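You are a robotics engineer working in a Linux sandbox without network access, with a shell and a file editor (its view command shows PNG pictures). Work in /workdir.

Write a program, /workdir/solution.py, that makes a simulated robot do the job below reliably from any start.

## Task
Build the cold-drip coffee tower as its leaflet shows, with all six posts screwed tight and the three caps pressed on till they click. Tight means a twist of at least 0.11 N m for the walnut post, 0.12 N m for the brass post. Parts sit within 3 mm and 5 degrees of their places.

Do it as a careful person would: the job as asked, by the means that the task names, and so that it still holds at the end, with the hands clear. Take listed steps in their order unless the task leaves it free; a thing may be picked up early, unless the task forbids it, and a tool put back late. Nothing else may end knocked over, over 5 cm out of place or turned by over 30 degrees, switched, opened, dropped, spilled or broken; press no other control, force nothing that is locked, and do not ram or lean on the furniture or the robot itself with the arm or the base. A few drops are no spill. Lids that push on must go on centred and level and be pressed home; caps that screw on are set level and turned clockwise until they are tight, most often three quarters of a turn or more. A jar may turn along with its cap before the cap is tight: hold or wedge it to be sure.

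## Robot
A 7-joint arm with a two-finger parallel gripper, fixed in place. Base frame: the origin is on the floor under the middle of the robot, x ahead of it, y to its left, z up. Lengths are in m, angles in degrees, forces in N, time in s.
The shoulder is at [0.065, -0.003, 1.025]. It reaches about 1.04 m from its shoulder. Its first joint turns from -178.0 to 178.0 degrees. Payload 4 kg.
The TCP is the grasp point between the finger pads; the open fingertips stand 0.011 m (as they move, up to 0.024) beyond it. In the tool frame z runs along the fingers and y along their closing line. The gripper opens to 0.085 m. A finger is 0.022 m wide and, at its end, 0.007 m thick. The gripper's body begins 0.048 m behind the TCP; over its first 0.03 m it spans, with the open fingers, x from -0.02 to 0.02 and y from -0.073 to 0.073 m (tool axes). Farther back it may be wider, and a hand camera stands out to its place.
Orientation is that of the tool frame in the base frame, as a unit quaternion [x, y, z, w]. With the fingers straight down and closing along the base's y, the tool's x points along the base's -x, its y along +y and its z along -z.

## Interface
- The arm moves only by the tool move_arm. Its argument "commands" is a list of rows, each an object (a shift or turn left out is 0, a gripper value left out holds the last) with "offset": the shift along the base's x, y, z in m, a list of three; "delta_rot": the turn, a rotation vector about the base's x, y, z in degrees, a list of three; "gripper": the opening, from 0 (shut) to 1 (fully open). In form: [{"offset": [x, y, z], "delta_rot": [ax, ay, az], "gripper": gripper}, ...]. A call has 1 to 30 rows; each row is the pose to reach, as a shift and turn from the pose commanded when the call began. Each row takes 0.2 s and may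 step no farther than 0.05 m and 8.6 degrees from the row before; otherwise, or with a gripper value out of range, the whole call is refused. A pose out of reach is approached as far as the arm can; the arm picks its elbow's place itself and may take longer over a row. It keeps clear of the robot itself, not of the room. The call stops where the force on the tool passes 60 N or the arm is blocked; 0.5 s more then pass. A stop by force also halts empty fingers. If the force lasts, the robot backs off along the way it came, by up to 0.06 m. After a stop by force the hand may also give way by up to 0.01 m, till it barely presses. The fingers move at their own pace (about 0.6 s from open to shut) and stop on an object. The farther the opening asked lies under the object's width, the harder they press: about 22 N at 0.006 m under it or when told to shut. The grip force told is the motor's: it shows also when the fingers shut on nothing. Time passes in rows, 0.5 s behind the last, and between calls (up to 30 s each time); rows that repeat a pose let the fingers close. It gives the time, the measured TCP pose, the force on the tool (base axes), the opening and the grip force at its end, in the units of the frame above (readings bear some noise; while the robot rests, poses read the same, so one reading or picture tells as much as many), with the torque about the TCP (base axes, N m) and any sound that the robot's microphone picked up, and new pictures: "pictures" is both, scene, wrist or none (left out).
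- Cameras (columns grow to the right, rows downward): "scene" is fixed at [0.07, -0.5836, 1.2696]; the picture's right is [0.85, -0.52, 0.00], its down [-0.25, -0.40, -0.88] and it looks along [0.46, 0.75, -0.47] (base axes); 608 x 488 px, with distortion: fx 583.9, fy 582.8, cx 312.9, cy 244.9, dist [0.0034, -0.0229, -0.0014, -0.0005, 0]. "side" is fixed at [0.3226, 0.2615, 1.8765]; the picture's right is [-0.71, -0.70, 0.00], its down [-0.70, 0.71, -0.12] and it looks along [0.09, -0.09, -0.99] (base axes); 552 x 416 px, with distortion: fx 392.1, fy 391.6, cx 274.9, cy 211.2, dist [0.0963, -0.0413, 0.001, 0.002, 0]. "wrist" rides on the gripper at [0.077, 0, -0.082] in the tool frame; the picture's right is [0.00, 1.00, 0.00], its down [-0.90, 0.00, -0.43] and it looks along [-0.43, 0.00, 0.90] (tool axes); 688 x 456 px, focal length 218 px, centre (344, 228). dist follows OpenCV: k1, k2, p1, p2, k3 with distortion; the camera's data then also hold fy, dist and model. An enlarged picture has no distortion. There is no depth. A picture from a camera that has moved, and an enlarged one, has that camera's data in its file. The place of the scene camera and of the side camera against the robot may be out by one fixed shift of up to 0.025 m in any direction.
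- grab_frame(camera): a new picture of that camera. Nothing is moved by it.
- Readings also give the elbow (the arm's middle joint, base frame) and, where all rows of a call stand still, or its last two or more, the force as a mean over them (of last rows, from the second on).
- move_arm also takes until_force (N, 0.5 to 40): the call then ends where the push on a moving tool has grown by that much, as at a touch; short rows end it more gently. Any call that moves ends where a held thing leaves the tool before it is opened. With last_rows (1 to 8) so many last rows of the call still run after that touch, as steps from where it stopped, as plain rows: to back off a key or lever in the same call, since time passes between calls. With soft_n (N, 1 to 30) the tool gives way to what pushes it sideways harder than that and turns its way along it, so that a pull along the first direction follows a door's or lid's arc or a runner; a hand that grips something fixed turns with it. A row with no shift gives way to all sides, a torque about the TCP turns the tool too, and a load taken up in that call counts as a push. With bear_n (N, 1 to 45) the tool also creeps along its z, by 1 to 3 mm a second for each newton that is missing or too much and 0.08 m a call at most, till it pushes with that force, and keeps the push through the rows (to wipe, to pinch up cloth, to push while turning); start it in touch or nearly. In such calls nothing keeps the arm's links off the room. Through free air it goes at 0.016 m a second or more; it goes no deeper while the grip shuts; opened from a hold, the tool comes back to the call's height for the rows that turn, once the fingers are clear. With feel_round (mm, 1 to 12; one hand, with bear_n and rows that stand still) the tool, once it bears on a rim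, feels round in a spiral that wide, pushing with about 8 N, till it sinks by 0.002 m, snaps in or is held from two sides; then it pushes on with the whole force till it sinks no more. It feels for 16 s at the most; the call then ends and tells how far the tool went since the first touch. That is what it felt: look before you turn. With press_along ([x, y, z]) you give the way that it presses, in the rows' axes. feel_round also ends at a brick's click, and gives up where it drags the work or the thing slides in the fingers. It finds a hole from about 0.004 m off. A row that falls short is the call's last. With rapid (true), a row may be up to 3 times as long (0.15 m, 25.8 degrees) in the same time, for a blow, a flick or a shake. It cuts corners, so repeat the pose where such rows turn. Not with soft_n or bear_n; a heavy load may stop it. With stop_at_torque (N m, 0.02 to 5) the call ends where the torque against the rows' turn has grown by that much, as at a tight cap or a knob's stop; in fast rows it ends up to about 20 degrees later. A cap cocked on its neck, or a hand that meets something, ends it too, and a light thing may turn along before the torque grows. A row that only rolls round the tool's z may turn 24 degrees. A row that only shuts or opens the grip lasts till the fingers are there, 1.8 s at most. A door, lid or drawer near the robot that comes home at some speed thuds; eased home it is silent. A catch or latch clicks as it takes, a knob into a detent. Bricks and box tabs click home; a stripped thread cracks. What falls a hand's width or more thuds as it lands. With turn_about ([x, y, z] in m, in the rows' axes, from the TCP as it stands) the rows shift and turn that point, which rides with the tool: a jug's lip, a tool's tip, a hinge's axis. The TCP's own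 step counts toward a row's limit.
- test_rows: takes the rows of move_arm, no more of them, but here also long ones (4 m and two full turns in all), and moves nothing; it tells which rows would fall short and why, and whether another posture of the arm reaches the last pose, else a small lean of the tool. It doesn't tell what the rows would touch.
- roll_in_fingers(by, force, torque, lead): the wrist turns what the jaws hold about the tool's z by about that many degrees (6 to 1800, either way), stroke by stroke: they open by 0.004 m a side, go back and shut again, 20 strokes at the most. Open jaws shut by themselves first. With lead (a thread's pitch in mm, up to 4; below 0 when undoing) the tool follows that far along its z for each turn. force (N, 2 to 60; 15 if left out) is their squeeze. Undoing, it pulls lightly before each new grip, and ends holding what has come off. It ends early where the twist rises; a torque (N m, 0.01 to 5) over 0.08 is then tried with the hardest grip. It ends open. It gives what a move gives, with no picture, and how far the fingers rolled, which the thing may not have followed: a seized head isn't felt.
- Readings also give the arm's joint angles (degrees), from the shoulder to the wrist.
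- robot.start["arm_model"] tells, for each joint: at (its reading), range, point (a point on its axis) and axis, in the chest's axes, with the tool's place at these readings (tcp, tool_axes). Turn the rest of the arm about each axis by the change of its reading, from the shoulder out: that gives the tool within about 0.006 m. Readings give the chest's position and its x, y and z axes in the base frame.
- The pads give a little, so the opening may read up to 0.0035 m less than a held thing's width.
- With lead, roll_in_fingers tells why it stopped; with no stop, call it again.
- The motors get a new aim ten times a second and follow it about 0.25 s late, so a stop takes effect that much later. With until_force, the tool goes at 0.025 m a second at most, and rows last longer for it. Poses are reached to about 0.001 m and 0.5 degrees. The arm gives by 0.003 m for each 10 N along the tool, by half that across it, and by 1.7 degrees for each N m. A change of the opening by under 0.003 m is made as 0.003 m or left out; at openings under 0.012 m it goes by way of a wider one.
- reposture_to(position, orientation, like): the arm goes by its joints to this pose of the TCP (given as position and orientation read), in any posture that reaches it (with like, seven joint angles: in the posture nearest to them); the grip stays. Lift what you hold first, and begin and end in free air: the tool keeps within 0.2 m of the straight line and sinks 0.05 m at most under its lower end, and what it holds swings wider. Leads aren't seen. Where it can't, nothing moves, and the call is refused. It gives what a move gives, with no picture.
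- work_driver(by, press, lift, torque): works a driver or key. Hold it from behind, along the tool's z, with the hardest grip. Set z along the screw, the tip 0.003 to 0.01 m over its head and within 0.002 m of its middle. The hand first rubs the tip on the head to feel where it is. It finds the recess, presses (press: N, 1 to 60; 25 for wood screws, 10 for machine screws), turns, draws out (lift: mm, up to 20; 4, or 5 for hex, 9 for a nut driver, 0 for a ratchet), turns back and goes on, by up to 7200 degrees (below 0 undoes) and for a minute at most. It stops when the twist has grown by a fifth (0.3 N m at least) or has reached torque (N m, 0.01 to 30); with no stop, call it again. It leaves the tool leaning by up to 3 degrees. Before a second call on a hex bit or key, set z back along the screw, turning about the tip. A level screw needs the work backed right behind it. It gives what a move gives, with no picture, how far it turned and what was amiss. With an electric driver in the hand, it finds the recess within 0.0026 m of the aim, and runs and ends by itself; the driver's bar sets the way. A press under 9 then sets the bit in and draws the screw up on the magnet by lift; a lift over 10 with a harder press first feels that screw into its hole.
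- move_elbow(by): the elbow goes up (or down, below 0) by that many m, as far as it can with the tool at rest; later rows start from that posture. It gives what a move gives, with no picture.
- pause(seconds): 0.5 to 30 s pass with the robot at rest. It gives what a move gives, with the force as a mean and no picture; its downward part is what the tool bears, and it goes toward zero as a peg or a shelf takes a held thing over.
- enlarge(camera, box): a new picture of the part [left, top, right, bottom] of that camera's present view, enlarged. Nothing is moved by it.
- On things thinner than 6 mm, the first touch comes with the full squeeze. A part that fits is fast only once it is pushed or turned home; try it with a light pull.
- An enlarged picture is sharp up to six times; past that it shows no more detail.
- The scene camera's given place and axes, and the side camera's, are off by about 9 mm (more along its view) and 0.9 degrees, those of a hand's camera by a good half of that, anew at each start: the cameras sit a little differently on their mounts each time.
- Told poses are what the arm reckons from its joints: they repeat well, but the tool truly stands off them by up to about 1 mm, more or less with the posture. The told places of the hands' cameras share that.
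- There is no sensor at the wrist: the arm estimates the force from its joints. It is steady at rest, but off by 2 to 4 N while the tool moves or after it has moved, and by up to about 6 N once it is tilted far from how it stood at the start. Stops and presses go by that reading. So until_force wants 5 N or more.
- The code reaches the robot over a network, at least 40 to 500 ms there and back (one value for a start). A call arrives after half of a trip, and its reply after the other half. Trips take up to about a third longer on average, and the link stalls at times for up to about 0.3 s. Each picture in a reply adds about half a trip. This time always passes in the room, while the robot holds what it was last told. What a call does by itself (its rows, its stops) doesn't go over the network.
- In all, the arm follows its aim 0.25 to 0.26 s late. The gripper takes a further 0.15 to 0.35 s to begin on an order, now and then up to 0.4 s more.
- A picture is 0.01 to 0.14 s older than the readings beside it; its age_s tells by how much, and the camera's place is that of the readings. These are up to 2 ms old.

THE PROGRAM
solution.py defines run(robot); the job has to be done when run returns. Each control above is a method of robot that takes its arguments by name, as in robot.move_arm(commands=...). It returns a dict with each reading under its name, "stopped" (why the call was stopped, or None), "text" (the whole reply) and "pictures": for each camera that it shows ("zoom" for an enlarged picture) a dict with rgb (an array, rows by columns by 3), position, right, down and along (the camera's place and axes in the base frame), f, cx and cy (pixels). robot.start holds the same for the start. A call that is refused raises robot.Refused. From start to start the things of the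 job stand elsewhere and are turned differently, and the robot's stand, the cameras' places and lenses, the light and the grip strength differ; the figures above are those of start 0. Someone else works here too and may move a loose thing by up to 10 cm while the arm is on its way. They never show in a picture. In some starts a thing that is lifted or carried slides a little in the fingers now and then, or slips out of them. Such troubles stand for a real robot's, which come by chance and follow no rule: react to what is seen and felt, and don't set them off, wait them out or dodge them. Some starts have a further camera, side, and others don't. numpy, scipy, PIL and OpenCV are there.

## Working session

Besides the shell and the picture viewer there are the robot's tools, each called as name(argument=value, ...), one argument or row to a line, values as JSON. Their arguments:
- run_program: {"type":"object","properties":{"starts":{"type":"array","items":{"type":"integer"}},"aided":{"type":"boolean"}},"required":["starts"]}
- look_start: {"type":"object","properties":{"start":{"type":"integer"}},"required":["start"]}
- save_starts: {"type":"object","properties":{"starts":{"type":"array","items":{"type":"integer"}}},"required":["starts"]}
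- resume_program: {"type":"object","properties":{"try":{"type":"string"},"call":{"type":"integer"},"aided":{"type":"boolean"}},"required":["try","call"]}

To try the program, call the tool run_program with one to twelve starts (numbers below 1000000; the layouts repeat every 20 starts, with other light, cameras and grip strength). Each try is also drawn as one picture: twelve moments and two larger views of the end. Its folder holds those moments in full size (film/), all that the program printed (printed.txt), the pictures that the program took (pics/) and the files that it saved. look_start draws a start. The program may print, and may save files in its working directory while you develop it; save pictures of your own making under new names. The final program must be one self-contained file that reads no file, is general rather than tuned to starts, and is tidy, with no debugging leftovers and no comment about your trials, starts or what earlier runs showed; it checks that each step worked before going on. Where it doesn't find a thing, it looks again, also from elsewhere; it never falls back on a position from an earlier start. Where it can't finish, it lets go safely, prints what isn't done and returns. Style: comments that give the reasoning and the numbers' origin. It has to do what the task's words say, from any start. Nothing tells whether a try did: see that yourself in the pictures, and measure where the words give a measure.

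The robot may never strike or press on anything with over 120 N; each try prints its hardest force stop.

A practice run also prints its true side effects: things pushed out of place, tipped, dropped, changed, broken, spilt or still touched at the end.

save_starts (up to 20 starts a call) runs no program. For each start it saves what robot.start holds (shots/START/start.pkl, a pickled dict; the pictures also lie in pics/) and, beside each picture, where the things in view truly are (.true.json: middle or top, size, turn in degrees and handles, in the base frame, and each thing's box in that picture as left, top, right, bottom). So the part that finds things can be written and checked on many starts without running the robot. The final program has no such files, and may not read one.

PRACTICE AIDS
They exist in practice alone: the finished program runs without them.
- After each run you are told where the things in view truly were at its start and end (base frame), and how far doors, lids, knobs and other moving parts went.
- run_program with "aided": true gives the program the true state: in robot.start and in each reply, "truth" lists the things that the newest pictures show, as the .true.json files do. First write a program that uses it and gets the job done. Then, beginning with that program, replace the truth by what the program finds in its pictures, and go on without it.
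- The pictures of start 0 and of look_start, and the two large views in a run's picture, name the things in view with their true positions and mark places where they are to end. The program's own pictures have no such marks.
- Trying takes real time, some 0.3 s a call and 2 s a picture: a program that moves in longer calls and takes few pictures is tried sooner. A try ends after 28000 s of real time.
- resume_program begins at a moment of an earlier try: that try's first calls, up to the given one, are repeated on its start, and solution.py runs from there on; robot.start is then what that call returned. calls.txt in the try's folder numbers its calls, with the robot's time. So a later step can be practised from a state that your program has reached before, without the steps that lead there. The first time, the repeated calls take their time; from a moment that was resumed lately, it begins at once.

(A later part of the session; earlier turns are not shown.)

```bash
cd /workdir; sed -n 420,820p solution.py
```

```text
                seen[seen] = ~blocker.hides(points[seen], self.eye)
        return seen

    def outline(self, thing, others, spacing):
        """The thing's visible edge points, and their normals in the picture."""
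        points, tangents = [], []
        for piece in thing.pieces():
            p, t = piece.shape.outline(piece.local(self.eye), spacing)
            points.append(piece.world(p))
            tangents.append(t @ piece.axes.T)
        points, tangents = np.concatenate(points), np.concatenate(tangents)
        seen = self.sees(points, [thing] + [o for o in others if o is not thing])
        points, tangents = points[seen], tangents[seen]
        way = unit(self.project(points + 0.1 * MM * tangents) - self.project(points))
        return points, way[:, ::-1] * [1, -1]

    def edges(self, points, normals, reach):
        """Offsets (pixels) and strengths (0 to 1) of the edges met along each normal."""
        steps = np.arange(-np.ceil(reach) - 1, np.ceil(reach) + 1.1, 0.5)
        line = self.project(points)[:, None] + steps[:, None] * normals[:, None]
        sideways = normals[:, None, ::-1] * [1, -1]
        colours = sum(cv2.remap(self.smooth, (line + k * sideways).astype(np.float32), None,
                                cv2.INTER_LINEAR, borderMode=cv2.BORDER_REPLICATE)
                      for k in (-1.5, 0, 1.5)) / 3
        slope = norm(colours[:, 2:] - colours[:, :-2])
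        before, here, after = slope[:, :-2], slope[:, 1:-1], slope[:, 2:]
        offsets = steps[2:-2] + 0.25 * (before - after) / np.minimum(before - 2 * here + after, -1e-6)
        peaks = (here > before) & (here >= after) & self.inside(line[:, 2:-2])
        return np.where(peaks, offsets, 0), peaks * edge_strength(here, colours[:, 2:-2])


def freedom(shift, tilt=0.0, yaw=0.0, axes=np.eye(3)):
    """How far a fit may be expected to move a thing: shifts (mm) along the axes, turns about
    the first two and about the third.  The columns are twists of one standard deviation."""
    spread = np.r_[np.ones(3) * shift * MM, np.radians(np.r_[np.ones(2) * tilt, yaw])]
    return np.kron(np.eye(2), axes) * spread


def fit(views, free, others=(), start=3.0, calibrate=False):
    """Move things, given as {thing: freedom}, till their outlines lie on the pictures' edges.

    Each outline point is drawn to the edges within a window that narrows from `start` (mm) to
    a pixel.  With `calibrate` the camera's mount is adjusted too.  Sizes count as 2 % unsure, or
    a tenth of a millimetre of blur would be read as a millimetre of distance."""
    others = list(free) + [o for o in others if o not in free]
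    sizes = slice(6 * len(free), 7 * len(free))
    count = 7 * len(free) + 6
    mount = freedom(5, 0.6, 0.6) * calibrate                # as the robot's description tells
    total, window = np.zeros(count), start * MM
    for window in list(window / 1.6 ** np.arange(np.log(start / 0.3) / np.log(1.6))) + [0.3 * MM] * 2:
        terms = []
        for view in views:
            for i, (thing, give) in enumerate(free.items()):
                pixel = view.pixel_size(thing.middle)
                points, normals = view.outline(thing, others, max(3 * pixel, thing.shape.size / 60))
                if not len(points):
                    continue
                width = max(0.8, window / pixel)
                # How many pixels a point moves along its normal for each m that it moves in space.
                q = (points - view.eye) @ view.axes
                rate = np.c_[normals, -(normals * q[:, :2]).sum(1) / q[:, 2]] * view.focal / q[:, 2:]
                world = rate @ view.axes.T
                rows = np.zeros((len(points), count))
                rows[:, 6 * i:6 * i + 6] = np.c_[world, np.cross(points - thing.middle, world)] @ give
                rows[:, sizes.start + i] = 0.02 * (world * (points - thing.middle)).sum(1) * (not calibrate)
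                rows[:, -6:] = -np.c_[rate, np.cross(q, rate)] @ mount
                terms.append((rows, *view.edges(points, normals, 2.5 * width), width))
        step = np.zeros(count)
        for _ in range(6):
            matrix, vector = np.eye(count), -total
            for rows, offsets, strengths, width in terms:
                pull = strengths * np.exp(-0.5 * ((offsets - (rows @ step)[:, None]) / width) ** 2)
                aim = (pull * offsets).sum(1) / (pull.sum(1) + 1e-9)
                # Neighbours err alike, so a point counts as if it were two windows unsure.
                weight = pull.sum(1) / (pull.sum(1) + 0.3) / (2 * width) ** 2
                matrix = matrix + rows.T @ (rows * weight[:, None])
                vector = vector + rows.T @ (weight * aim)
            step = np.linalg.solve(matrix, vector)
        step[sizes] = 0
        total += step
        for i, (thing, give) in enumerate(free.items()):
            twist = give @ step[6 * i:6 * i + 6]
            thing.move(twist[:3], np.degrees(twist[3:]))
        if calibrate:
            camera, twist = views[0].camera, mount @ step[-6:]
            camera.shift = camera.shift + camera.twist @ twist[:3]
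            camera.twist = camera.twist @ turn(np.degrees(twist[3:]))


def edge_hits(views, thing, others):
    """How well each point of the thing's visible outline lies on an edge, from 0 to 1."""
    hits = [np.zeros(0)]
    for view in views:
        pixel = view.pixel_size(thing.middle)
        points, normals = view.outline(thing, list(others), 3 * pixel)
        if len(points):
            width = max(0.8, 0.4 * MM / pixel)
            offsets, strengths = view.edges(points, normals, 2 * width)
            best = (strengths * np.exp(-0.5 * (offsets / width) ** 2)).max(1)
            hits.append(best[view.inside(view.project(points))])
    return np.concatenate(hits)


def edge_match(views, thing, others=()):
    """The share of the thing's visible outline that lies on edges."""
    hits = edge_hits(views, thing, others)
    return hits.sum() / (len(hits) + 5)


def blend(shares):
    """One figure for a thing's several paints; the paint that agrees least counts most."""
    return (np.mean(shares, 0) + np.min(shares, 0)) / 2


def paint_match(views, thing, others=()):
    """How well the thing's faces have their paints."""
    likeness = {}
    for view in views:
        for paint, points in view.faces(thing, others, thing.shape.size / 25).items():
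            values, inside = view.read(view.paint_map(paint), points)
            likeness.setdefault(paint, []).extend(values[inside].astype(float))
    return blend([np.mean(values) for values in likeness.values() if len(values) >= 5] or [0])


def match(views, thing, others=()):
    """How well a thing explains the pictures, from 0 to 1."""
    return edge_match(views, thing, others) * np.sqrt(paint_match(views, thing, others))


def novelty(views, thing, others=()):
    """The share of the thing's faces that looks different from the earlier views."""
    values = [values[inside] for view in views if view.before
              for points in view.faces(thing, others, thing.shape.size / 12).values()
              for values, inside in [view.read(view.change_map(), points)]]
    return sum(v.sum(dtype=float) for v in values) / (sum(map(len, values)) + 5)


def scan(views, model, spots):
    """A rough match of the model when it is shifted by each of many spots.

    Within a tile of 8 cm a thing looks much the same, so one template serves for a tile.  Only a
    spot's three best views count, since something may stand in the way in the others."""
    scores = np.zeros((len(views), len(spots)))
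    tile_of = np.unique(np.floor(spots / 0.08) @ [1, 1e2, 1e4], return_inverse=True)[1]
    for tile, (row, view) in itertools.product(range(tile_of.max() + 1), enumerate(views)):
        index = np.flatnonzero(tile_of == tile)
        centre = spots[index].mean(0)
        thing = model.shifted(centre)
        if not view.inside(view.project(thing.middle), -20):
            continue
        shifts, shares = spots[index, None] - centre, [np.zeros(len(index))]
        faces = view.faces(thing, [], model.shape.size / 8)
        for paint, points in faces.items():
            values, inside = view.read(view.paint_map(paint), points[::1 + len(points) // 8] + shifts)
            shares.append((values * inside).sum(1, float) / (inside.sum(1) + 0.1))
        paint = blend(shares[1:] or shares) * view.inside(view.project(thing.middle + shifts[:, 0]))
        likely = paint > 0.45               # the edges cost more, so they are read only here
        if likely.any():
            points, normals = view.outline(thing, [], model.shape.size / 16)
            layers = np.round(np.degrees(np.arctan2(*normals.T[::-1])) / 22.5).astype(int) % 8
            values, inside = view.read(view.edge_map(), points + shifts[likely], layers)
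            edges = (values * inside).sum(1, float) / (inside.sum(1) + 5)
            points = np.concatenate(list(faces.values()))
            change = view.read(view.change_map(), points[::1 + len(points) // 12] + shifts[likely])[0]
            scores[row, index[likely]] = edges * np.sqrt(paint[likely]) * (0.5 + change.mean(1, float))
    return np.sort(scores, 0)[-3:].mean(0)


def overlaps(thing, others):
    """Whether the thing reaches so far into one of the others that both cannot be true.  It may
    well dip half way into the mouth of a hollow one."""
    core = thing.middle + 0.6 * (thing.world(thing.shape.skin(thing.shape.size / 6)[0]) - thing.middle)
    for other in others:
        hollow = other.shape in (BEAKER, CUP, JAR, SHELF) and other.shape is not thing.shape
        if (norm(other.middle - thing.middle) < (other.shape.size + thing.shape.size) / 2
                and (other.distance(core) < 0).mean() > (0.5 if hollow else 0.15)):
            return True
    return False


def resting_poses(shape, spot, tilts):
    """The shape over a spot at each tilt, in steps of heading that move its ends by 12 mm or less."""
    poses = []
    for tilt in tilts:
        count = max(8, int(np.pi * shape.size * np.sin(np.radians(tilt)) / 0.012)) if tilt % 180 else 1
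        poses += [Thing.resting(shape, spot, tilt, heading) for heading in np.arange(count) * 360 / count]
    return poses


def any_poses(shape):
    """The shape with its middle at the origin, turned every way.  A shelf's two sides are alike."""
    tilts = range(0, 75, 12) if shape.trio else range(0, 181, 18 if shape.size > 0.05 else 45)
    return [pose.shifted(-pose.middle) for pose in resting_poses(shape, np.zeros(3), tilts)]


def settle(views, thing, others):
    """Fit a roughly placed thing; the result is its match, lessened where one view alone shows it."""
    near = [view for view in views if view.inside(view.project(thing.middle))]
    if thing.shape.trio:
        fit(near, {thing: freedom(4)}, others, start=4)
        rest = [other for other in others if other is not thing]
        thing.axes = max((thing.rolled(yaw) for yaw in range(-60, 60, 3)),
                         key=lambda trial: edge_match(near, trial, rest)).axes
    fit(near, {thing: freedom(4, 6, 3, thing.axes)}, others, start=4)
    return match(near, thing, others) * (1 if len(near) >= min(2, len(views)) else 0.6)


def distinct(pairs, count, others):
    """The best few pairs of match and thing that can all be true together with the other things."""
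    found = []
    for score, thing in sorted(pairs, key=lambda pair: -pair[0]):
        if len(found) < count and not overlaps(thing, list(others) + [t for _, t in found]):
            found.append((score, thing))
    return found


def search(views, models, count, spots, others):
    """Up to `count` things that are one of the models shifted by one of the spots, best first, as
    pairs of match and thing.  Something new is likelier to be the part that is missed."""
    rough = []
    for model in models if len(spots) else []:
        scores = scan(views, model, spots)
        for _ in range(4 * count + 6):
            best = scores.argmax()
            rough.append((scores[best], model.shifted(spots[best])))
            scores[norm((spots - spots[best])[:, :2]) < model.shape.radius] = 0
    fine, starts = [], []
    for score, thing in sorted(rough, key=lambda pair: -pair[0]):
        if score < 0.08 or len(fine) > 2 * count + 2 * np.sqrt(len(models)):
            break
        # Three tries at one place are enough, or they would crowd out the other places.
        if sum(norm(start - thing.middle) < thing.shape.size / 3 for start in starts) < 3 + len(models) // 25:
            if not overlaps(thing, others):
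                starts.append(thing.middle)
                fine.append((settle(views, thing, others) * (1 + novelty(views, thing, others) / 3), thing))
    return distinct(fine, count, others)


def find_board(views, table):
    """Points that cover the leaflet's board, which the hand has to keep off.

    Its print is the only rich pattern over the table, so the features that two views share
    at some height lie on one plane, the board's."""
    sift, points = cv2.SIFT_create(), [np.zeros((0, 3))]
    features = [sift.detectAndCompute(cv2.cvtColor(view.rgb, cv2.COLOR_RGB2GRAY), None) for view in views]
    for (one, (keys1, looks1)), (two, (keys2, looks2)) in itertools.combinations(zip(views, features), 2):
        pairs = [best for best, second in cv2.BFMatcher().knnMatch(looks1, looks2, 2)
                 if best.distance < 0.7 * second.distance] if min(len(keys1), len(keys2)) > 1 else []
        if pairs:
            a = one.rays(np.array([keys1[m.queryIdx].pt for m in pairs]))
            b = two.rays(np.array([keys2[m.trainIdx].pt for m in pairs]))
            across, apart = np.cross(a, b), two.eye - one.eye
            crossing = one.eye + a * ((np.cross(apart, b) * across).sum(1) / norm(across) ** 2)[:, None]
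            points.append(crossing[(np.abs(unit(across) @ apart) < 2 * MM) & (norm(across) > 0.1)])
    points = np.concatenate(points)
    heights = points[:, 2] - table          # over the trays and the flat parts, and not beyond the table
    points = points[(heights > 0.035) & (heights < 0.35) & (norm(points[:, :2]) < 1.2)]
    on_board, dice = np.zeros(len(points), bool), np.random.default_rng(0)
    for _ in range(500 if len(points) > 20 else 0):
        a, b, c = dice.choice(points, 3, replace=False)
        normal = unit(np.cross(b - a, c - a))
        if 0.01 < abs(normal[2]) < 0.8:
            on_board = max(on_board, np.abs((points - a) @ normal) < 4 * MM, key=np.sum)
    if on_board.sum() < 20:
        return np.zeros((0, 3))
    centre = points[on_board].mean(0)
    normal = np.linalg.svd(points[on_board] - centre, full_matrices=False)[2][2]
    along = unit(np.cross(normal, UP))
    rise = np.cross(along, normal) / np.cross(along, normal)[2]
    # The print leaves a margin of up to 6 cm, and the board stands 0.27 m high.
    left, right = np.percentile((points[on_board] - centre) @ along, [2, 98]) + [-0.06, 0.06]
    return np.array([centre + s * along + (z - centre[2]) * rise for s in np.arange(left, right, 0.008)
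                     for z in np.arange(table, table + 0.27, 0.008)])


# ---------------------------------------------------------------------------- the arm

# From the robot's arm model: the shoulder, the lengths from shoulder to elbow, wrist and TCP, and
# the reach to the wrist with the elbow still bent by 20 degrees.
SHOULDER = np.array([0.06, 0.0, 1.025])
UPPER_ARM, FOREARM, HAND = 0.4208, 0.3143, 0.3095
REACH = 0.724
FULL_OPENING = 0.085


class Dropped(Trouble):
    """The held thing has left the fingers."""


def fingertip(opening):
    """How far the fingertips stand beyond the TCP: they swing on links of 57 mm."""
    return 0.011 + 0.057 * (np.sqrt(1 - ((opening / 2 - 0.0051) / 0.057) ** 2) - 0.755)


def forearm_axes(wrist):
    """The forearm's axes with the elbow up; z points to the wrist and y is level."""
    way = wrist - SHOULDER
    span = np.clip(norm(way), 0.2, UPPER_ARM + FOREARM)
    droop = np.arccos(np.clip((span ** 2 + FOREARM ** 2 - UPPER_ARM ** 2) / (2 * span * FOREARM), -1, 1))
    from_upright = np.degrees(np.arctan2(norm(way[:2]), way[2]) + droop)
    return turn(UP * heading_of(way)) @ turn([0, from_upright, 0])


class Pose:
    """A pose of the tool."""

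    def __init__(self, tcp, axes):
        self.tcp, self.axes = np.array(tcp, float), np.array(axes)

    @classmethod
    def pointing(cls, tcp, heading, lean=0):
        """Fingers down with the camera towards the heading; they lean that way by `lean`."""
        return cls(tcp, turn(UP * heading) @ turn([0, -lean, 0]) @ np.diag([1, -1, -1]))

    @classmethod
    def of_posture(cls, posture):
        bend = Rotation.from_euler("ZYZ", posture[3:] + [0, 0, 180], degrees=True).as_matrix()
        axes = forearm_axes(posture[:3]) @ bend
        return cls(posture[:3] + HAND * axes[:, 2], axes)

    @property
    def way(self):
        return self.axes[:, 2]

    @property
    def wrist(self):
        return self.tcp - HAND * self.way

    def posture(self):
        """The wrist's place and its three joint angles, each 0 in the middle of its range."""
        m = forearm_axes(self.wrist).T @ self.axes
        angles = np.arctan2([m[1, 2], norm(m[:2, 2]), -m[2, 1]], [m[0, 2], m[2, 2], m[2, 0]])
        return np.r_[self.wrist, np.degrees(angles)]

    def reachable(self):
        """The wrist's joints end at 178, 120 and 175 degrees, and a margin is kept.  The arm is
        singular with the wrist straight or over the shoulder."""
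        if norm(self.wrist - SHOULDER) > REACH or norm((self.wrist - SHOULDER) * FLAT) < 0.27:
            return False
        swivel, bend, roll = self.posture()[3:]
        return abs(swivel) < 110 and 20 < bend < 113 and abs(roll) < 155

    def within_reach(self):
        """The pose, leaning outwards as little as it takes to be reached."""
        pose, side = self, np.cross(unit((self.tcp - SHOULDER) * FLAT), UP)
        for lean in range(1, 60):
            if norm(pose.wrist - SHOULDER) <= REACH and pose.posture()[4] < 113:
                break
            pose = Pose(self.tcp, turn(side * lean) @ self.axes)
        return pose

    def shifted(self, shift):
        return Pose(self.tcp + shift, self.axes)

    def turned(self, rotation, about):
        return Pose(about + turn(rotation) @ (self.tcp - about), turn(rotation) @ self.axes)

    def local(self, points):
        return (points - self.tcp) @ self.axes

    def holding(self, thing):
        """The thing in the tool's frame."""
        return Thing(thing.shape, self.local(thing.foot), self.axes.T @ thing.axes)

    def carrying(self, held):
        """A thing, given in the tool's frame, in the room."""
        return Thing(held.shape, self.tcp + self.axes @ held.foot, self.axes @ held.axes)

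    @classmethod
    def putting(cls, held, goal):
        """The pose that brings a thing, given in the tool's frame, to the goal."""
        axes = goal.axes @ held.axes.T
        return cls(goal.foot - axes @ held.foot, axes)


@functools.cache
def hand_boxes(opening):
    """Middles and half sizes of boxes that hold the hand, the fingers' four first.  They were
    measured in pictures of the hand, in mm along the tool's axes."""
    h, t = opening / 2 / MM, fingertip(opening) / MM
    finger = [(-11, 11, h, h + 6.5, t - 38, t), (-8, 8, h, h + 13.5, t - 42, t - 6),
              (-20, 20, h, h + 31, t - 62, t - 38), (-17, 17, h + 10, h / 2 + 52, -68, t - 58)]
    boxes = [box for x0, x1, y0, y1, z0, z1 in finger
             for box in ((x0, x1, y0, y1, z0, z1), (x0, x1, -y1, -y0, z0, z1))]
    boxes += [(-20, 20, -30, 30, -62, -50), (-20, 20, -69, 69, -102, -62),      # palm, knuckles
              (-56, 38, -22, 22, -150, -83), (-30, 30, -38, 38, -150, -100),    # body
              (38, 80, -45, 45, -185, -130), (58, 100, -24, 24, -130, -78)]     # cameras
    boxes = np.reshape(boxes, (-1, 3, 2)) * MM
    return boxes.mean(2), np.diff(boxes)[..., 0] / 2


class Hand:
    """The hand at a pose, as something that hides things and must not touch them."""

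    def __init__(self, pose, opening):
        self.pose = pose
        self.middles, self.halves = hand_boxes(round(opening, 3))

    def hides(self, points, eye):
        start = self.pose.local(points)[:, None]
        ray = self.pose.local(eye) - start + 1e-9
```

```bash
cd /workdir; sed -n 820,1250p solution.py
```

```text
        ray = self.pose.local(eye) - start + 1e-9
        middles, halves = self.middles[:10], self.halves[:10]       # the rest is behind the camera
        ends = (middles - start) / ray + np.abs(halves / ray) * np.reshape([-1, 1], (2, 1, 1, 1))
        return (np.maximum(ends[0].max(-1), 0) < np.minimum(ends[1].min(-1), 1)).any(1)

    def gaps(self, points, floor):
        """How far the fingers are from the points, and the rest of the arm from them and the floor."""
        q = self.pose.local(points)
        q = q[(np.abs(q - [0.02, 0, -0.07]) < [0.11, 0.1, 0.14]).all(1)]
        boxes = norm(np.maximum(np.abs(q[:, None] - self.middles) - self.halves, 0)).min(0, initial=0.03)
        lowest = self.pose.tcp[2] + self.middles @ self.pose.axes[2] - self.halves @ np.abs(self.pose.axes[2])
        gaps = list(np.minimum(boxes, lowest - floor)[4:])
        wrist = self.pose.wrist         # the links before and behind it are rods of 48 mm radius
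        for end in (self.pose.tcp - 0.15 * self.pose.way, wrist - FOREARM * forearm_axes(wrist)[:, 2]):
            q = points[points[:, 2] > min(end[2], wrist[2]) - 0.08] - wrist
            q = q - np.clip(q @ (end - wrist) / norm(end - wrist) ** 2, 0, 1)[:, None] * (end - wrist)
            gaps.append(min(norm(q).min(initial=1), min(end[2], wrist[2]) - floor) - 0.048)
        return boxes[:4].min(), min(gaps)


def straight(start, end, step=0.04):
    """Poses along a straight line, within a row's limits of 50 mm and 8.6 degrees."""
    rotation = turn_of(end.axes @ start.axes.T)
    count = int(max(norm(end.tcp - start.tcp) / step, norm(rotation) / 8.3)) + 1
    return [Pose(start.tcp + (end.tcp - start.tcp) * share, turn(rotation * share) @ start.axes)
            for share in np.arange(1, count + 1) / count]


def sweep(first, last):
    """Poses between two postures.  All are within reach and range if the two ends are."""
    for count in itertools.count(int(np.abs(last - first)[3:].max() / 10) + 1):
        poses = [Pose.of_posture(posture) for posture in np.linspace(first, last, count + 1)]
        if all(norm(b.tcp - a.tcp) < 0.033 and norm(turn_of(b.axes @ a.axes.T)) < 8.2
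               for a, b in zip(poses, poses[1:])):
            return poses[1:]


def column(pose, height):
    """Poses from one pose straight up to a height, leaning outwards where the reach ends."""
    rise = max(0, height - pose.tcp[2])
    steps = np.linspace(0, rise, int(np.ceil(rise / 0.03)) + 1)
    return [pose.shifted(UP * step).within_reach() for step in steps]


class Arm:
    """The robot's controls, with the pose that was last commanded, from which all rows count."""

    def __init__(self, robot):
        self.robot, self.state = robot, robot.start
        self.aim, self.readings, self.snaps = self.pose, 1, 0
        self.wide = robot.start["pictures"]["wrist"]
        self.lens = self.pose.local(self.wide["position"])
        self.lens_axes = np.array([self.wide[k] for k in ("right", "down", "along")]) @ self.pose.axes

    @property
    def pose(self):
        return Pose(self.state["position"], Rotation.from_quat(self.state["orientation"]).as_matrix())

    @property
    def opening(self):
        return self.state["width"]

    def call(self, control, **arguments):
        """Use a control; the result tells why it stopped, if it did."""
        try:
            self.state = getattr(self.robot, control)(**arguments)
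        except self.robot.Refused as refusal:
            raise Trouble(f"{control} was refused: {refusal}") from None
        stopped = self.state["stopped"]
        self.snaps += "snap" in str(self.state.get("heard"))
        if stopped or control != "move_arm" or "bear_n" in arguments:
            self.aim, self.readings = self.pose, 0
        if stopped and "left the tool" in stopped:
            raise Dropped("the part slipped out of the fingers")
        return stopped

    def follow(self, poses, opening=None, **options):
        """Go through the poses; the result tells why the arm stopped short, if it did."""
        for first in range(0, len(poses), 30):
            batch = poses[first:first + 30]
            rows = [{"offset": (pose.tcp - self.aim.tcp).tolist(),
                     "delta_rot": turn_of(pose.axes @ self.aim.axes.T).tolist()} for pose in batch]
            if opening is not None:
                rows[0]["gripper"] = float(np.clip(opening / FULL_OPENING, 0, 1))
            self.aim = batch[-1]
            stopped = self.call("move_arm", commands=rows, **options)
            if stopped:
                return stopped
            if not options and norm(self.pose.tcp - self.aim.tcp) > 8 * MM:     # a free move ends within 1 mm
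                self.aim, self.readings = self.pose, 0
                raise Trouble("the arm fell short of its aim")
        return None

    def glide(self, poses, opening=None):
        """Go through poses in free air.  The arm comes to rest up to 0.5 mm off its command, by
        chance, so the mean of the misses since the last stop tells the command itself."""
        rows = [row for start, end in zip([self.aim] + poses, poses) for row in straight(start, end)]
        stopped = self.follow(rows, opening)
        if stopped:
            raise Trouble(f"the arm was stopped on its way: {stopped}")
        miss, twist = self.pose.tcp - self.aim.tcp, turn_of(self.pose.axes @ self.aim.axes.T)
        self.readings = 1 if norm(miss) > 3 * MM else min(self.readings + 1, 6)
        self.aim = Pose(self.aim.tcp + miss / self.readings, turn(twist / self.readings) @ self.aim.axes)

    def grip(self, opening):
        self.follow([self.aim], opening)

    def touch(self, poses, force):
        """Go through the poses, but only till something pushes back; tells whether it did."""
        if self.follow(straight(self.aim, poses[0]) + poses[1:], until_force=force):
            return True
        # The arm gives by up to 1 mm for each newton, so it may be held back without a stop.
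        held_back = norm(self.pose.tcp - self.aim.tcp) > 3 * MM
        if held_back:
            self.follow([self.pose])
        return held_back

    def posture(self, pose):
        """The posture of a pose near the present one; the last joint's reading settles the roll."""
        posture = pose.posture()
        roll = -self.state["joint angles"][6]
        posture[5] = roll + wrap(posture[5] - roll)
        return posture

    def reposture(self, pose):
        """Go to a pose by the joints, with the elbow up."""
        wrist, (swivel, bend, roll) = pose.wrist, pose.posture()[3:]
        elbow = wrist - FOREARM * forearm_axes(wrist)[:, 2]
        joints = [heading_of(wrist - SHOULDER), angle_between(UP, elbow - SHOULDER), 0,
                  angle_between(elbow - SHOULDER, wrist - elbow), -swivel, bend, -roll]
        if self.call("reposture_to", position=pose.tcp.tolist(), like=[float(j) for j in joints],
                     orientation=Rotation.from_matrix(pose.axes).as_quat().tolist()):
            raise Trouble("the arm was stopped while it changed its posture")

    def raise_elbow(self):
        """Turning the tool swings the elbow out sideways; the plans count on it being up."""
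        for _ in range(4):
            side = np.cross(unit((self.pose.wrist - SHOULDER) * FLAT), UP)
            if abs((self.state["elbow"] - SHOULDER) @ side) > 0.06:
                self.call("move_elbow", by=0.2)

    def picture(self, box, camera):
        reply = self.robot.enlarge(camera="wrist", box=[int(edge) for edge in box])
        return View(reply["pictures"]["zoom"], camera, Hand(self.pose, self.opening))

    def close_up(self, points, camera):
        """A picture enlarged as far as it still holds the points, six times at most."""
        q = (self.pose.local(points) - self.lens) @ self.lens_axes.T
        size = np.array(self.wide["rgb"].shape[1::-1])
        pixels = [self.wide["cx"], self.wide["cy"]] + self.wide["f"] * q[:, :2] / np.maximum(q[:, 2:], 0.02)
        low, high = np.clip([pixels.min(0), pixels.max(0)], 0, size)
        half = size / 2 * np.clip(((high - low + 24) / size).max(), 1 / 6, 1)
        centre = np.clip((low + high) / 2, half, size - half)
        return self.picture(np.r_[centre - half, centre + half], camera)


# ---------------------------------------------------------------------------- planning

TABLE = 0.75                # nominal; the true height is measured
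TRAY, RAILS = 8 * MM, 8 * MM    # the trays' thickness, and the shelves' supports on them
CLEAR, SLIDE = 16 * MM, 10 * MM     # kept on the way all round, and further under a part, which may slide
STOREY = 25 * MM            # the steps in which a way climbs
GRID = 4 * MM               # the spacing of the spots that are searched
HOVER = 25 * MM             # the clearance at which a way ends
PAD_HALF_WIDTH, PAD_LENGTH = 11 * MM, 38 * MM


class Grip:
    """How a part is held, in mm: its width there, the stretch of its axis where the pads can bear,
    how far over its foot they must stay to build it in, and how far off its axis they close."""

    def __init__(self, width, band, low, offset=0):
        self.width, self.band, self.low = width * MM, np.arange(*band) * MM, low * MM
        self.opening = self.width + 14 * MM
        self.offset = offset * MM * level(60)           # midway between two of a shelf's holes


# Tall parts are held high enough for the hand to pass over the studs of the posts around them.
# A shelf is wider than the hand opens, so one finger goes into its big hole.
GRIPS = {BEAKER: Grip(58, (0, 70), 38), LID: Grip(58, (7, 17), 8),
         WALNUT_POST: Grip(23.4, (0, 108), 78), SHELF: Grip(53.2, (0, 10), -5, 50.2),
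         CUP: Grip(49.8, (29, 70), 44), SCREEN: Grip(11.8, (4, 82), 68),
         BRASS_POST: Grip(17.3, (0, 105), 76), CAP: Grip(19, (0, 14), 3),
         JAR: Grip(55.8, (44, 95), 66), JAR_LID: Grip(16, (18, 31), 19)}


class Seat:
    """A place for a part, at an offset from the thing that takes it.  The part goes in by `entry`,
    but stops `rest` short of home till it is screwed or pressed."""

    def __init__(self, shape, on, offset=(0, 0, 0), entry=0.0, rest=0.0):
        self.shape, self.on, self.offset, self.entry, self.rest = shape, on, np.array(offset), entry, rest
        self.on_table = on.shape is shape

    @property
    def goal(self):
        return Thing(self.shape, self.on.world(self.offset), self.on.axes)

    def holds(self, thing):
        """Whether the thing sits here, by the task's measure of 3 mm and 5 degrees."""
        miss = thing.middle - self.goal.middle
        miss[2] -= np.clip(miss[2], 0, self.rest)
        return thing.shape is self.shape and norm(miss) < 3 * MM and thing.tilt < 5


def rolls(thing):
    """The turns about its own axis that leave a thing as it is and the fingers closing about level."""
    if thing.shape.trio:
        return [0, 120, 240]
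    if 30 < thing.tilt < 150:
        return [heading_of(thing.axes[2]) + roll for roll in (0, 180, 20, 200, -20, 160)]
    return range(0, 360, 15)


def hold(shape, heading, lean, height, depth, floors):
    """A part in the tool's frame, and how many mm of it the pads bear on.

    The pads cross the axis at `height`, `depth` from their tips, unless they must back away from
    one of the floors; these are given as (upward direction, level) in the part's frame."""
    grip, tip = GRIPS[shape], fingertip(GRIPS[shape].width)
    pose = Pose.pointing(grip.offset + UP * height, heading, lean)
    pose = pose.shifted((depth - tip) * pose.way)
    for up, floor in floors * 2:
        x, y, z = up @ pose.axes
        lowest = up @ pose.tcp + z * tip - abs(x) * PAD_HALF_WIDTH - abs(y) * grip.opening / 2
        pose = pose.shifted(pose.axes @ [x, 0, z] / (x * x + z * z) * max(0, floor - lowest))
    x, _, z = pose.local(grip.offset + grip.band[:, None] * UP).T
    bearing = (np.abs(x) < PAD_HALF_WIDTH) & (z < tip) & (z > tip - PAD_LENGTH)
    return pose.holding(Thing(shape, np.zeros(3))), bearing.sum()


def backed(pose, held):
    """The pose drawn back along the fingers till their tips are clear of the part."""
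    depth = fingertip(GRIPS[held.shape].opening) - held.skin()[:, 2].min()
    return pose.shifted(-pose.way * max(depth + HOVER, 0.045))


def lean_cost(pose):
    """A leaning hand feels forces less truly and needs more room; 20 degrees count as 1."""
    return (angle_between(pose.way, -UP) / 20) ** 2


class Room:
    """What is known of the table and the things on it, and the ways among them."""

    def __init__(self):
        self.table, self.board, self.loose, self.tower = TABLE, np.zeros((0, 3)), [], Tower()
        self.edges = (0.3, -0.4, 0.8)       # of the table; till they are measured, of what is in view
        self.misses = []            # the poses of grasps that failed

    def things(self):
        return self.loose + self.tower.parts

    def obstacles(self, but=None):
        return np.concatenate([self.board] + [thing.skin() for thing in self.things() if thing is not but])

    def spots(self):
        """Where a part may rest: within reach on the table, a tray or its rails, or on the tower."""
        grid = np.stack(np.meshgrid(np.arange(0.3, 0.95, GRID), np.arange(-0.4, 0.8, GRID), 0), -1)
        grid = grid[(norm(grid - SHOULDER * FLAT) < 0.92) & (self.inset(grid) > -0.02)]
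        layers = [grid + UP * (self.table + height) for height in (0, TRAY, TRAY + RAILS)]
        for part in self.tower.parts:
            if part.shape in (BASE, SHELF):
                over = norm(grid - part.foot * FLAT) < part.shape.radius
                layers.append(grid[over] + UP * (part.foot[2] + part.shape.profile[-2, 1]))
        return np.concatenate(layers)

    def supports(self, thing):
        """The spots under a thing's middle, those nearest to its lowest point first."""
        spots = self.spots()
        heights = {self.table, *spots[norm((spots - thing.middle) * FLAT) < 4 * MM, 2]}
        return [thing.middle * FLAT + UP * z for z in sorted(heights, key=lambda z: abs(z - thing.bottom))]

    def changes(self, views, shape):
        """Where the middle of a fallen part may be: near something that could bear it, and such
        that most views show something new and of its paints there."""
        grid = self.spots()
        grid = grid[grid[:, 2] == self.table]
        bearers, reach, places = KDTree(self.obstacles()), shape.size / 2, []
        paints = set(shape.paints) - {None}
        maps = [view.change_map() * np.max([view.paint_map(paint) for paint in paints], 0) for view in views]
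        if shape.trio:      # a shelf's middle is a hole
            maps = [cv2.dilate(image.astype("f4"), np.ones((51, 51))) for image in maps]
        for height in np.arange(min(shape.radius, shape.height / 2), 0.36, 6 * MM):
            layer, votes, seen = grid + UP * height, 0, 0
            for view, image in zip(views, maps):
                values, inside = view.read(image, layer)
                votes, seen = votes + (values > 0.25) * inside, seen + inside
            layer = layer[(votes >= 2) & (votes >= 0.55 * seen)]
            gaps = bearers.query(layer, distance_upper_bound=reach)[0]
            places.append(layer[(gaps > 3 * MM) & ((gaps < reach) | (height < min(reach, 0.04) + TRAY))])
        places = np.concatenate(places)
        # What is new may be the tower itself, in front of the place.
        votes = sum((view.read(image, places)[0] > 0.25) & view.sees(places, self.things())
                    for view, image in zip(views, maps))
        return places[votes >= 3]

    def gap(self, pose, opening, points, held=None):
        """How near the arm, and what it holds, come to the points or the trays."""
        gap = min(Hand(pose, opening).gaps(points, self.table + TRAY))
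        if held:
            thing = pose.carrying(held)
            near = points[norm(points - thing.middle) < thing.shape.size / 2 + CLEAR + SLIDE]
            gap = min(gap, thing.distance(np.r_[near, near + SLIDE * UP]).min(initial=1),
                      thing.bottom - SLIDE - self.table - TRAY)
        return gap

    def climb(self, track, opening, held, points):
        """A way along the track that rises and sinks once, just as far as it must, or None.  An empty
        hand keeps to one height."""
        lowest = min(track[0].tcp[2], track[-1].tcp[2])

        @functools.cache
        def at(index, storey):
            return track[index].shifted(UP * (lowest + storey * STOREY - track[index].tcp[2])).within_reach()

        @functools.cache
        def clear(index, storey):
            pose = at(index, storey)
            return (self.gap(pose, opening, points, held) > CLEAR
                    and (pose.reachable() or pose.tcp[2] > track[index].tcp[2] - MM))

        storeys = np.zeros(len(track), int)
        ends = storeys[[0, -1]] = [np.ceil((track[i].tcp[2] - lowest) / STOREY - 0.1) for i in (0, -1)]
        while True:
            if lowest + storeys.max() * STOREY >= self.table + 0.6:     # nearly twice the tower's height
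                return None
            storeys = np.minimum(np.maximum.accumulate(storeys), np.maximum.accumulate(storeys[::-1])[::-1])
            storeys[:] = storeys if held else storeys.max()
            legs = np.maximum(storeys[1:], storeys[:-1])
            arrive, leave = np.r_[storeys[0], legs], np.r_[legs, storeys[-1]]
            blocked = [i for i, top in enumerate(np.maximum(arrive, leave))
                       if not all(clear(i, storey) for storey in range(storeys[i], top + 1))]
            if not blocked:
                break
            storeys[blocked] += 1
        arrive[0], leave[-1] = ends
        way = []
        for i, (first, last) in enumerate(zip(arrive, leave)):
            stair = [at(i, round(storey)) for storey in np.linspace(first, last, abs(last - first) + 1)]
            if len(stair) > 2 or i in (0, len(track) - 1):      # the arm lags a row, so it waits at corners
                stair = stair[:1] * bool(i) + stair + stair[-1:]
            way += stair
        return way[:-1] + track[-1:]

    def route(self, start, end, opening, held, posture):
        """A clear way.  A part is carried low, round things rather than over them, as anyone
        carries what could slip."""
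        points, line, ways = self.obstacles(), [start] + sweep(posture, end.posture()), []
        bulge = np.sin(np.linspace(0, np.pi, len(line)))[:, None] * np.cross((end.tcp - start.tcp) * FLAT, UP)
        for share in (0, 0.15, -0.15, 0.3, -0.3) if held else (0,):
            track = [pose.shifted(share * shift) for pose, shift in zip(line, bulge)]
            if all(pose.within_reach().reachable() for pose in track[1:-1]) or not share:
                ways.append(self.climb(track, opening, held, points))
        if not any(ways):
            raise Trouble("there is no clear way for the arm")
        return min(filter(None, ways), key=lambda way: held and sum(
            norm(b.tcp - a.tcp) * self.peril(b.carrying(held)) for a, b in zip(way, way[1:])))

    def peril(self, part):
        """How bad it would be to lose a part here: the higher the worse, and worst within the 15 cm
        from the table's edge that it might bounce or roll."""
        return 0.05 + part.bottom - self.table + 3 * np.clip(0.15 - self.inset(part.middle), 0, 0.2)

    def column_gaps(self, poses, opening, points):
        """The least gaps of the fingers and of the rest at the poses, and on upwards from the last."""
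        top = points[:, 2].max(where=norm((points - poses[-1].tcp) * FLAT) < 0.2, initial=0) + HOVER
        least = np.ones(2)
        for pose in poses + column(poses[-1], top)[1:]:
            least = np.minimum(least, Hand(pose, opening).gaps(points, self.table + TRAY))
            if least.min() < MM:
                break
        return least

    def way_out(self, thing):
        """The shifts that bring a loose thing to where it can go straight up.  One that has fallen
        against the tower must first come out from under its shelves."""
        away = (thing.middle - self.tower.middle) * FLAT
        ways, points = [[15 * MM * UP]], self.obstacles(but=thing)
        if norm(away) > SHELF.radius + thing.shape.size / 2:
            return ways[0]
        for rise, side, length in itertools.product((6, 30), (0, 25, -25, 50, -50), range(20, 141, 20)):
            out = level(heading_of(away) + side)
            ways.append([(rise * UP + step * out) * MM for step in range(0, length + 1, 10)])
        points = points[norm((points - thing.middle) * FLAT) < 0.14 + thing.shape.size / 2]
        tree, usual = KDTree(points), min(thing.distance(points).min(), 4 * MM)

        @functools.cache
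        def squeeze(*shift):
            near = points[tree.query_ball_point(thing.middle + shift, thing.shape.size / 2 + 4 * MM)]
            return usual - thing.shifted(shift).distance(near).min(initial=usual)

        def cost(way):          # a millimetre too near to something weighs as much as 5 cm of detour
            shifts = way + [way[-1] + UP * up for up in np.arange(0, 0.3, 0.012)]
            return max(squeeze(*shift) for shift in shifts) / MM + norm(way[-1]) / 0.05

        return min(ways, key=cost)

    def station_cost(self, pose, held, shifts, points):
        """What speaks against gripping or letting go at a pose.  The empty hand comes and goes
        along its fingers, the part by the shifts."""
        back, full = backed(pose, held), [pose.shifted(shift) for shift in shifts]
        if not (lean_cost(pose) < 10 and pose.reachable() and full[-1].reachable()
                and back.within_reach().reachable()):
            return np.inf
        empty = [pose] + [step.within_reach() for step in straight(pose, back, 0.025)]
        opening = GRIPS[held.shape].opening
        fingers, rest = self.column_gaps(empty, opening, np.r_[points, pose.carrying(held).skin()])
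        if min(fingers, rest) > MM:
            fingers, rest = np.minimum((fingers, rest), self.column_gaps(full, opening, points))
        if fingers < 1.5 * MM or rest < 4 * MM:         # the fingers' place is known best
            return np.inf
        swivel, _, roll = pose.posture()[3:]            # each term is 1 where it begins to be awkward
        return (lean_cost(pose) + (swivel / 90) ** 2 + (roll / 120) ** 2
                + (4 * MM / fingers) ** 2 + (10 * MM / rest) ** 2)

    def placing(self, held, seat, points):
        """The cost and the roll of the best way to put a held part into a seat."""
        goal, shifts = seat.goal, [UP * (seat.entry + 5 * MM)]
        return min((self.station_cost(Pose.putting(held, goal.rolled(roll)), held, shifts, points), roll)
                   for roll in rolls(goal))

    def picks(self, thing, seat):
        """The ways to take a thing so that it can stand as the seat has it, the plainest first:
        each is a cost so far, the thing's roll and the thing in the tool's frame."""
        shape, grip, goal = thing.shape, GRIPS[thing.shape], seat.goal
        floor = thing.bottom + 2 * MM           # for the fingertips; they may dip between the rails
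        if shape is SHELF and thing.bottom > self.table + TRAY + RAILS / 2:
            floor -= RAILS
        middle, length = grip.band.mean(), np.ptp(grip.band)
        places, goal_floor = [(grip.low, 12 * MM)], grip.low
```

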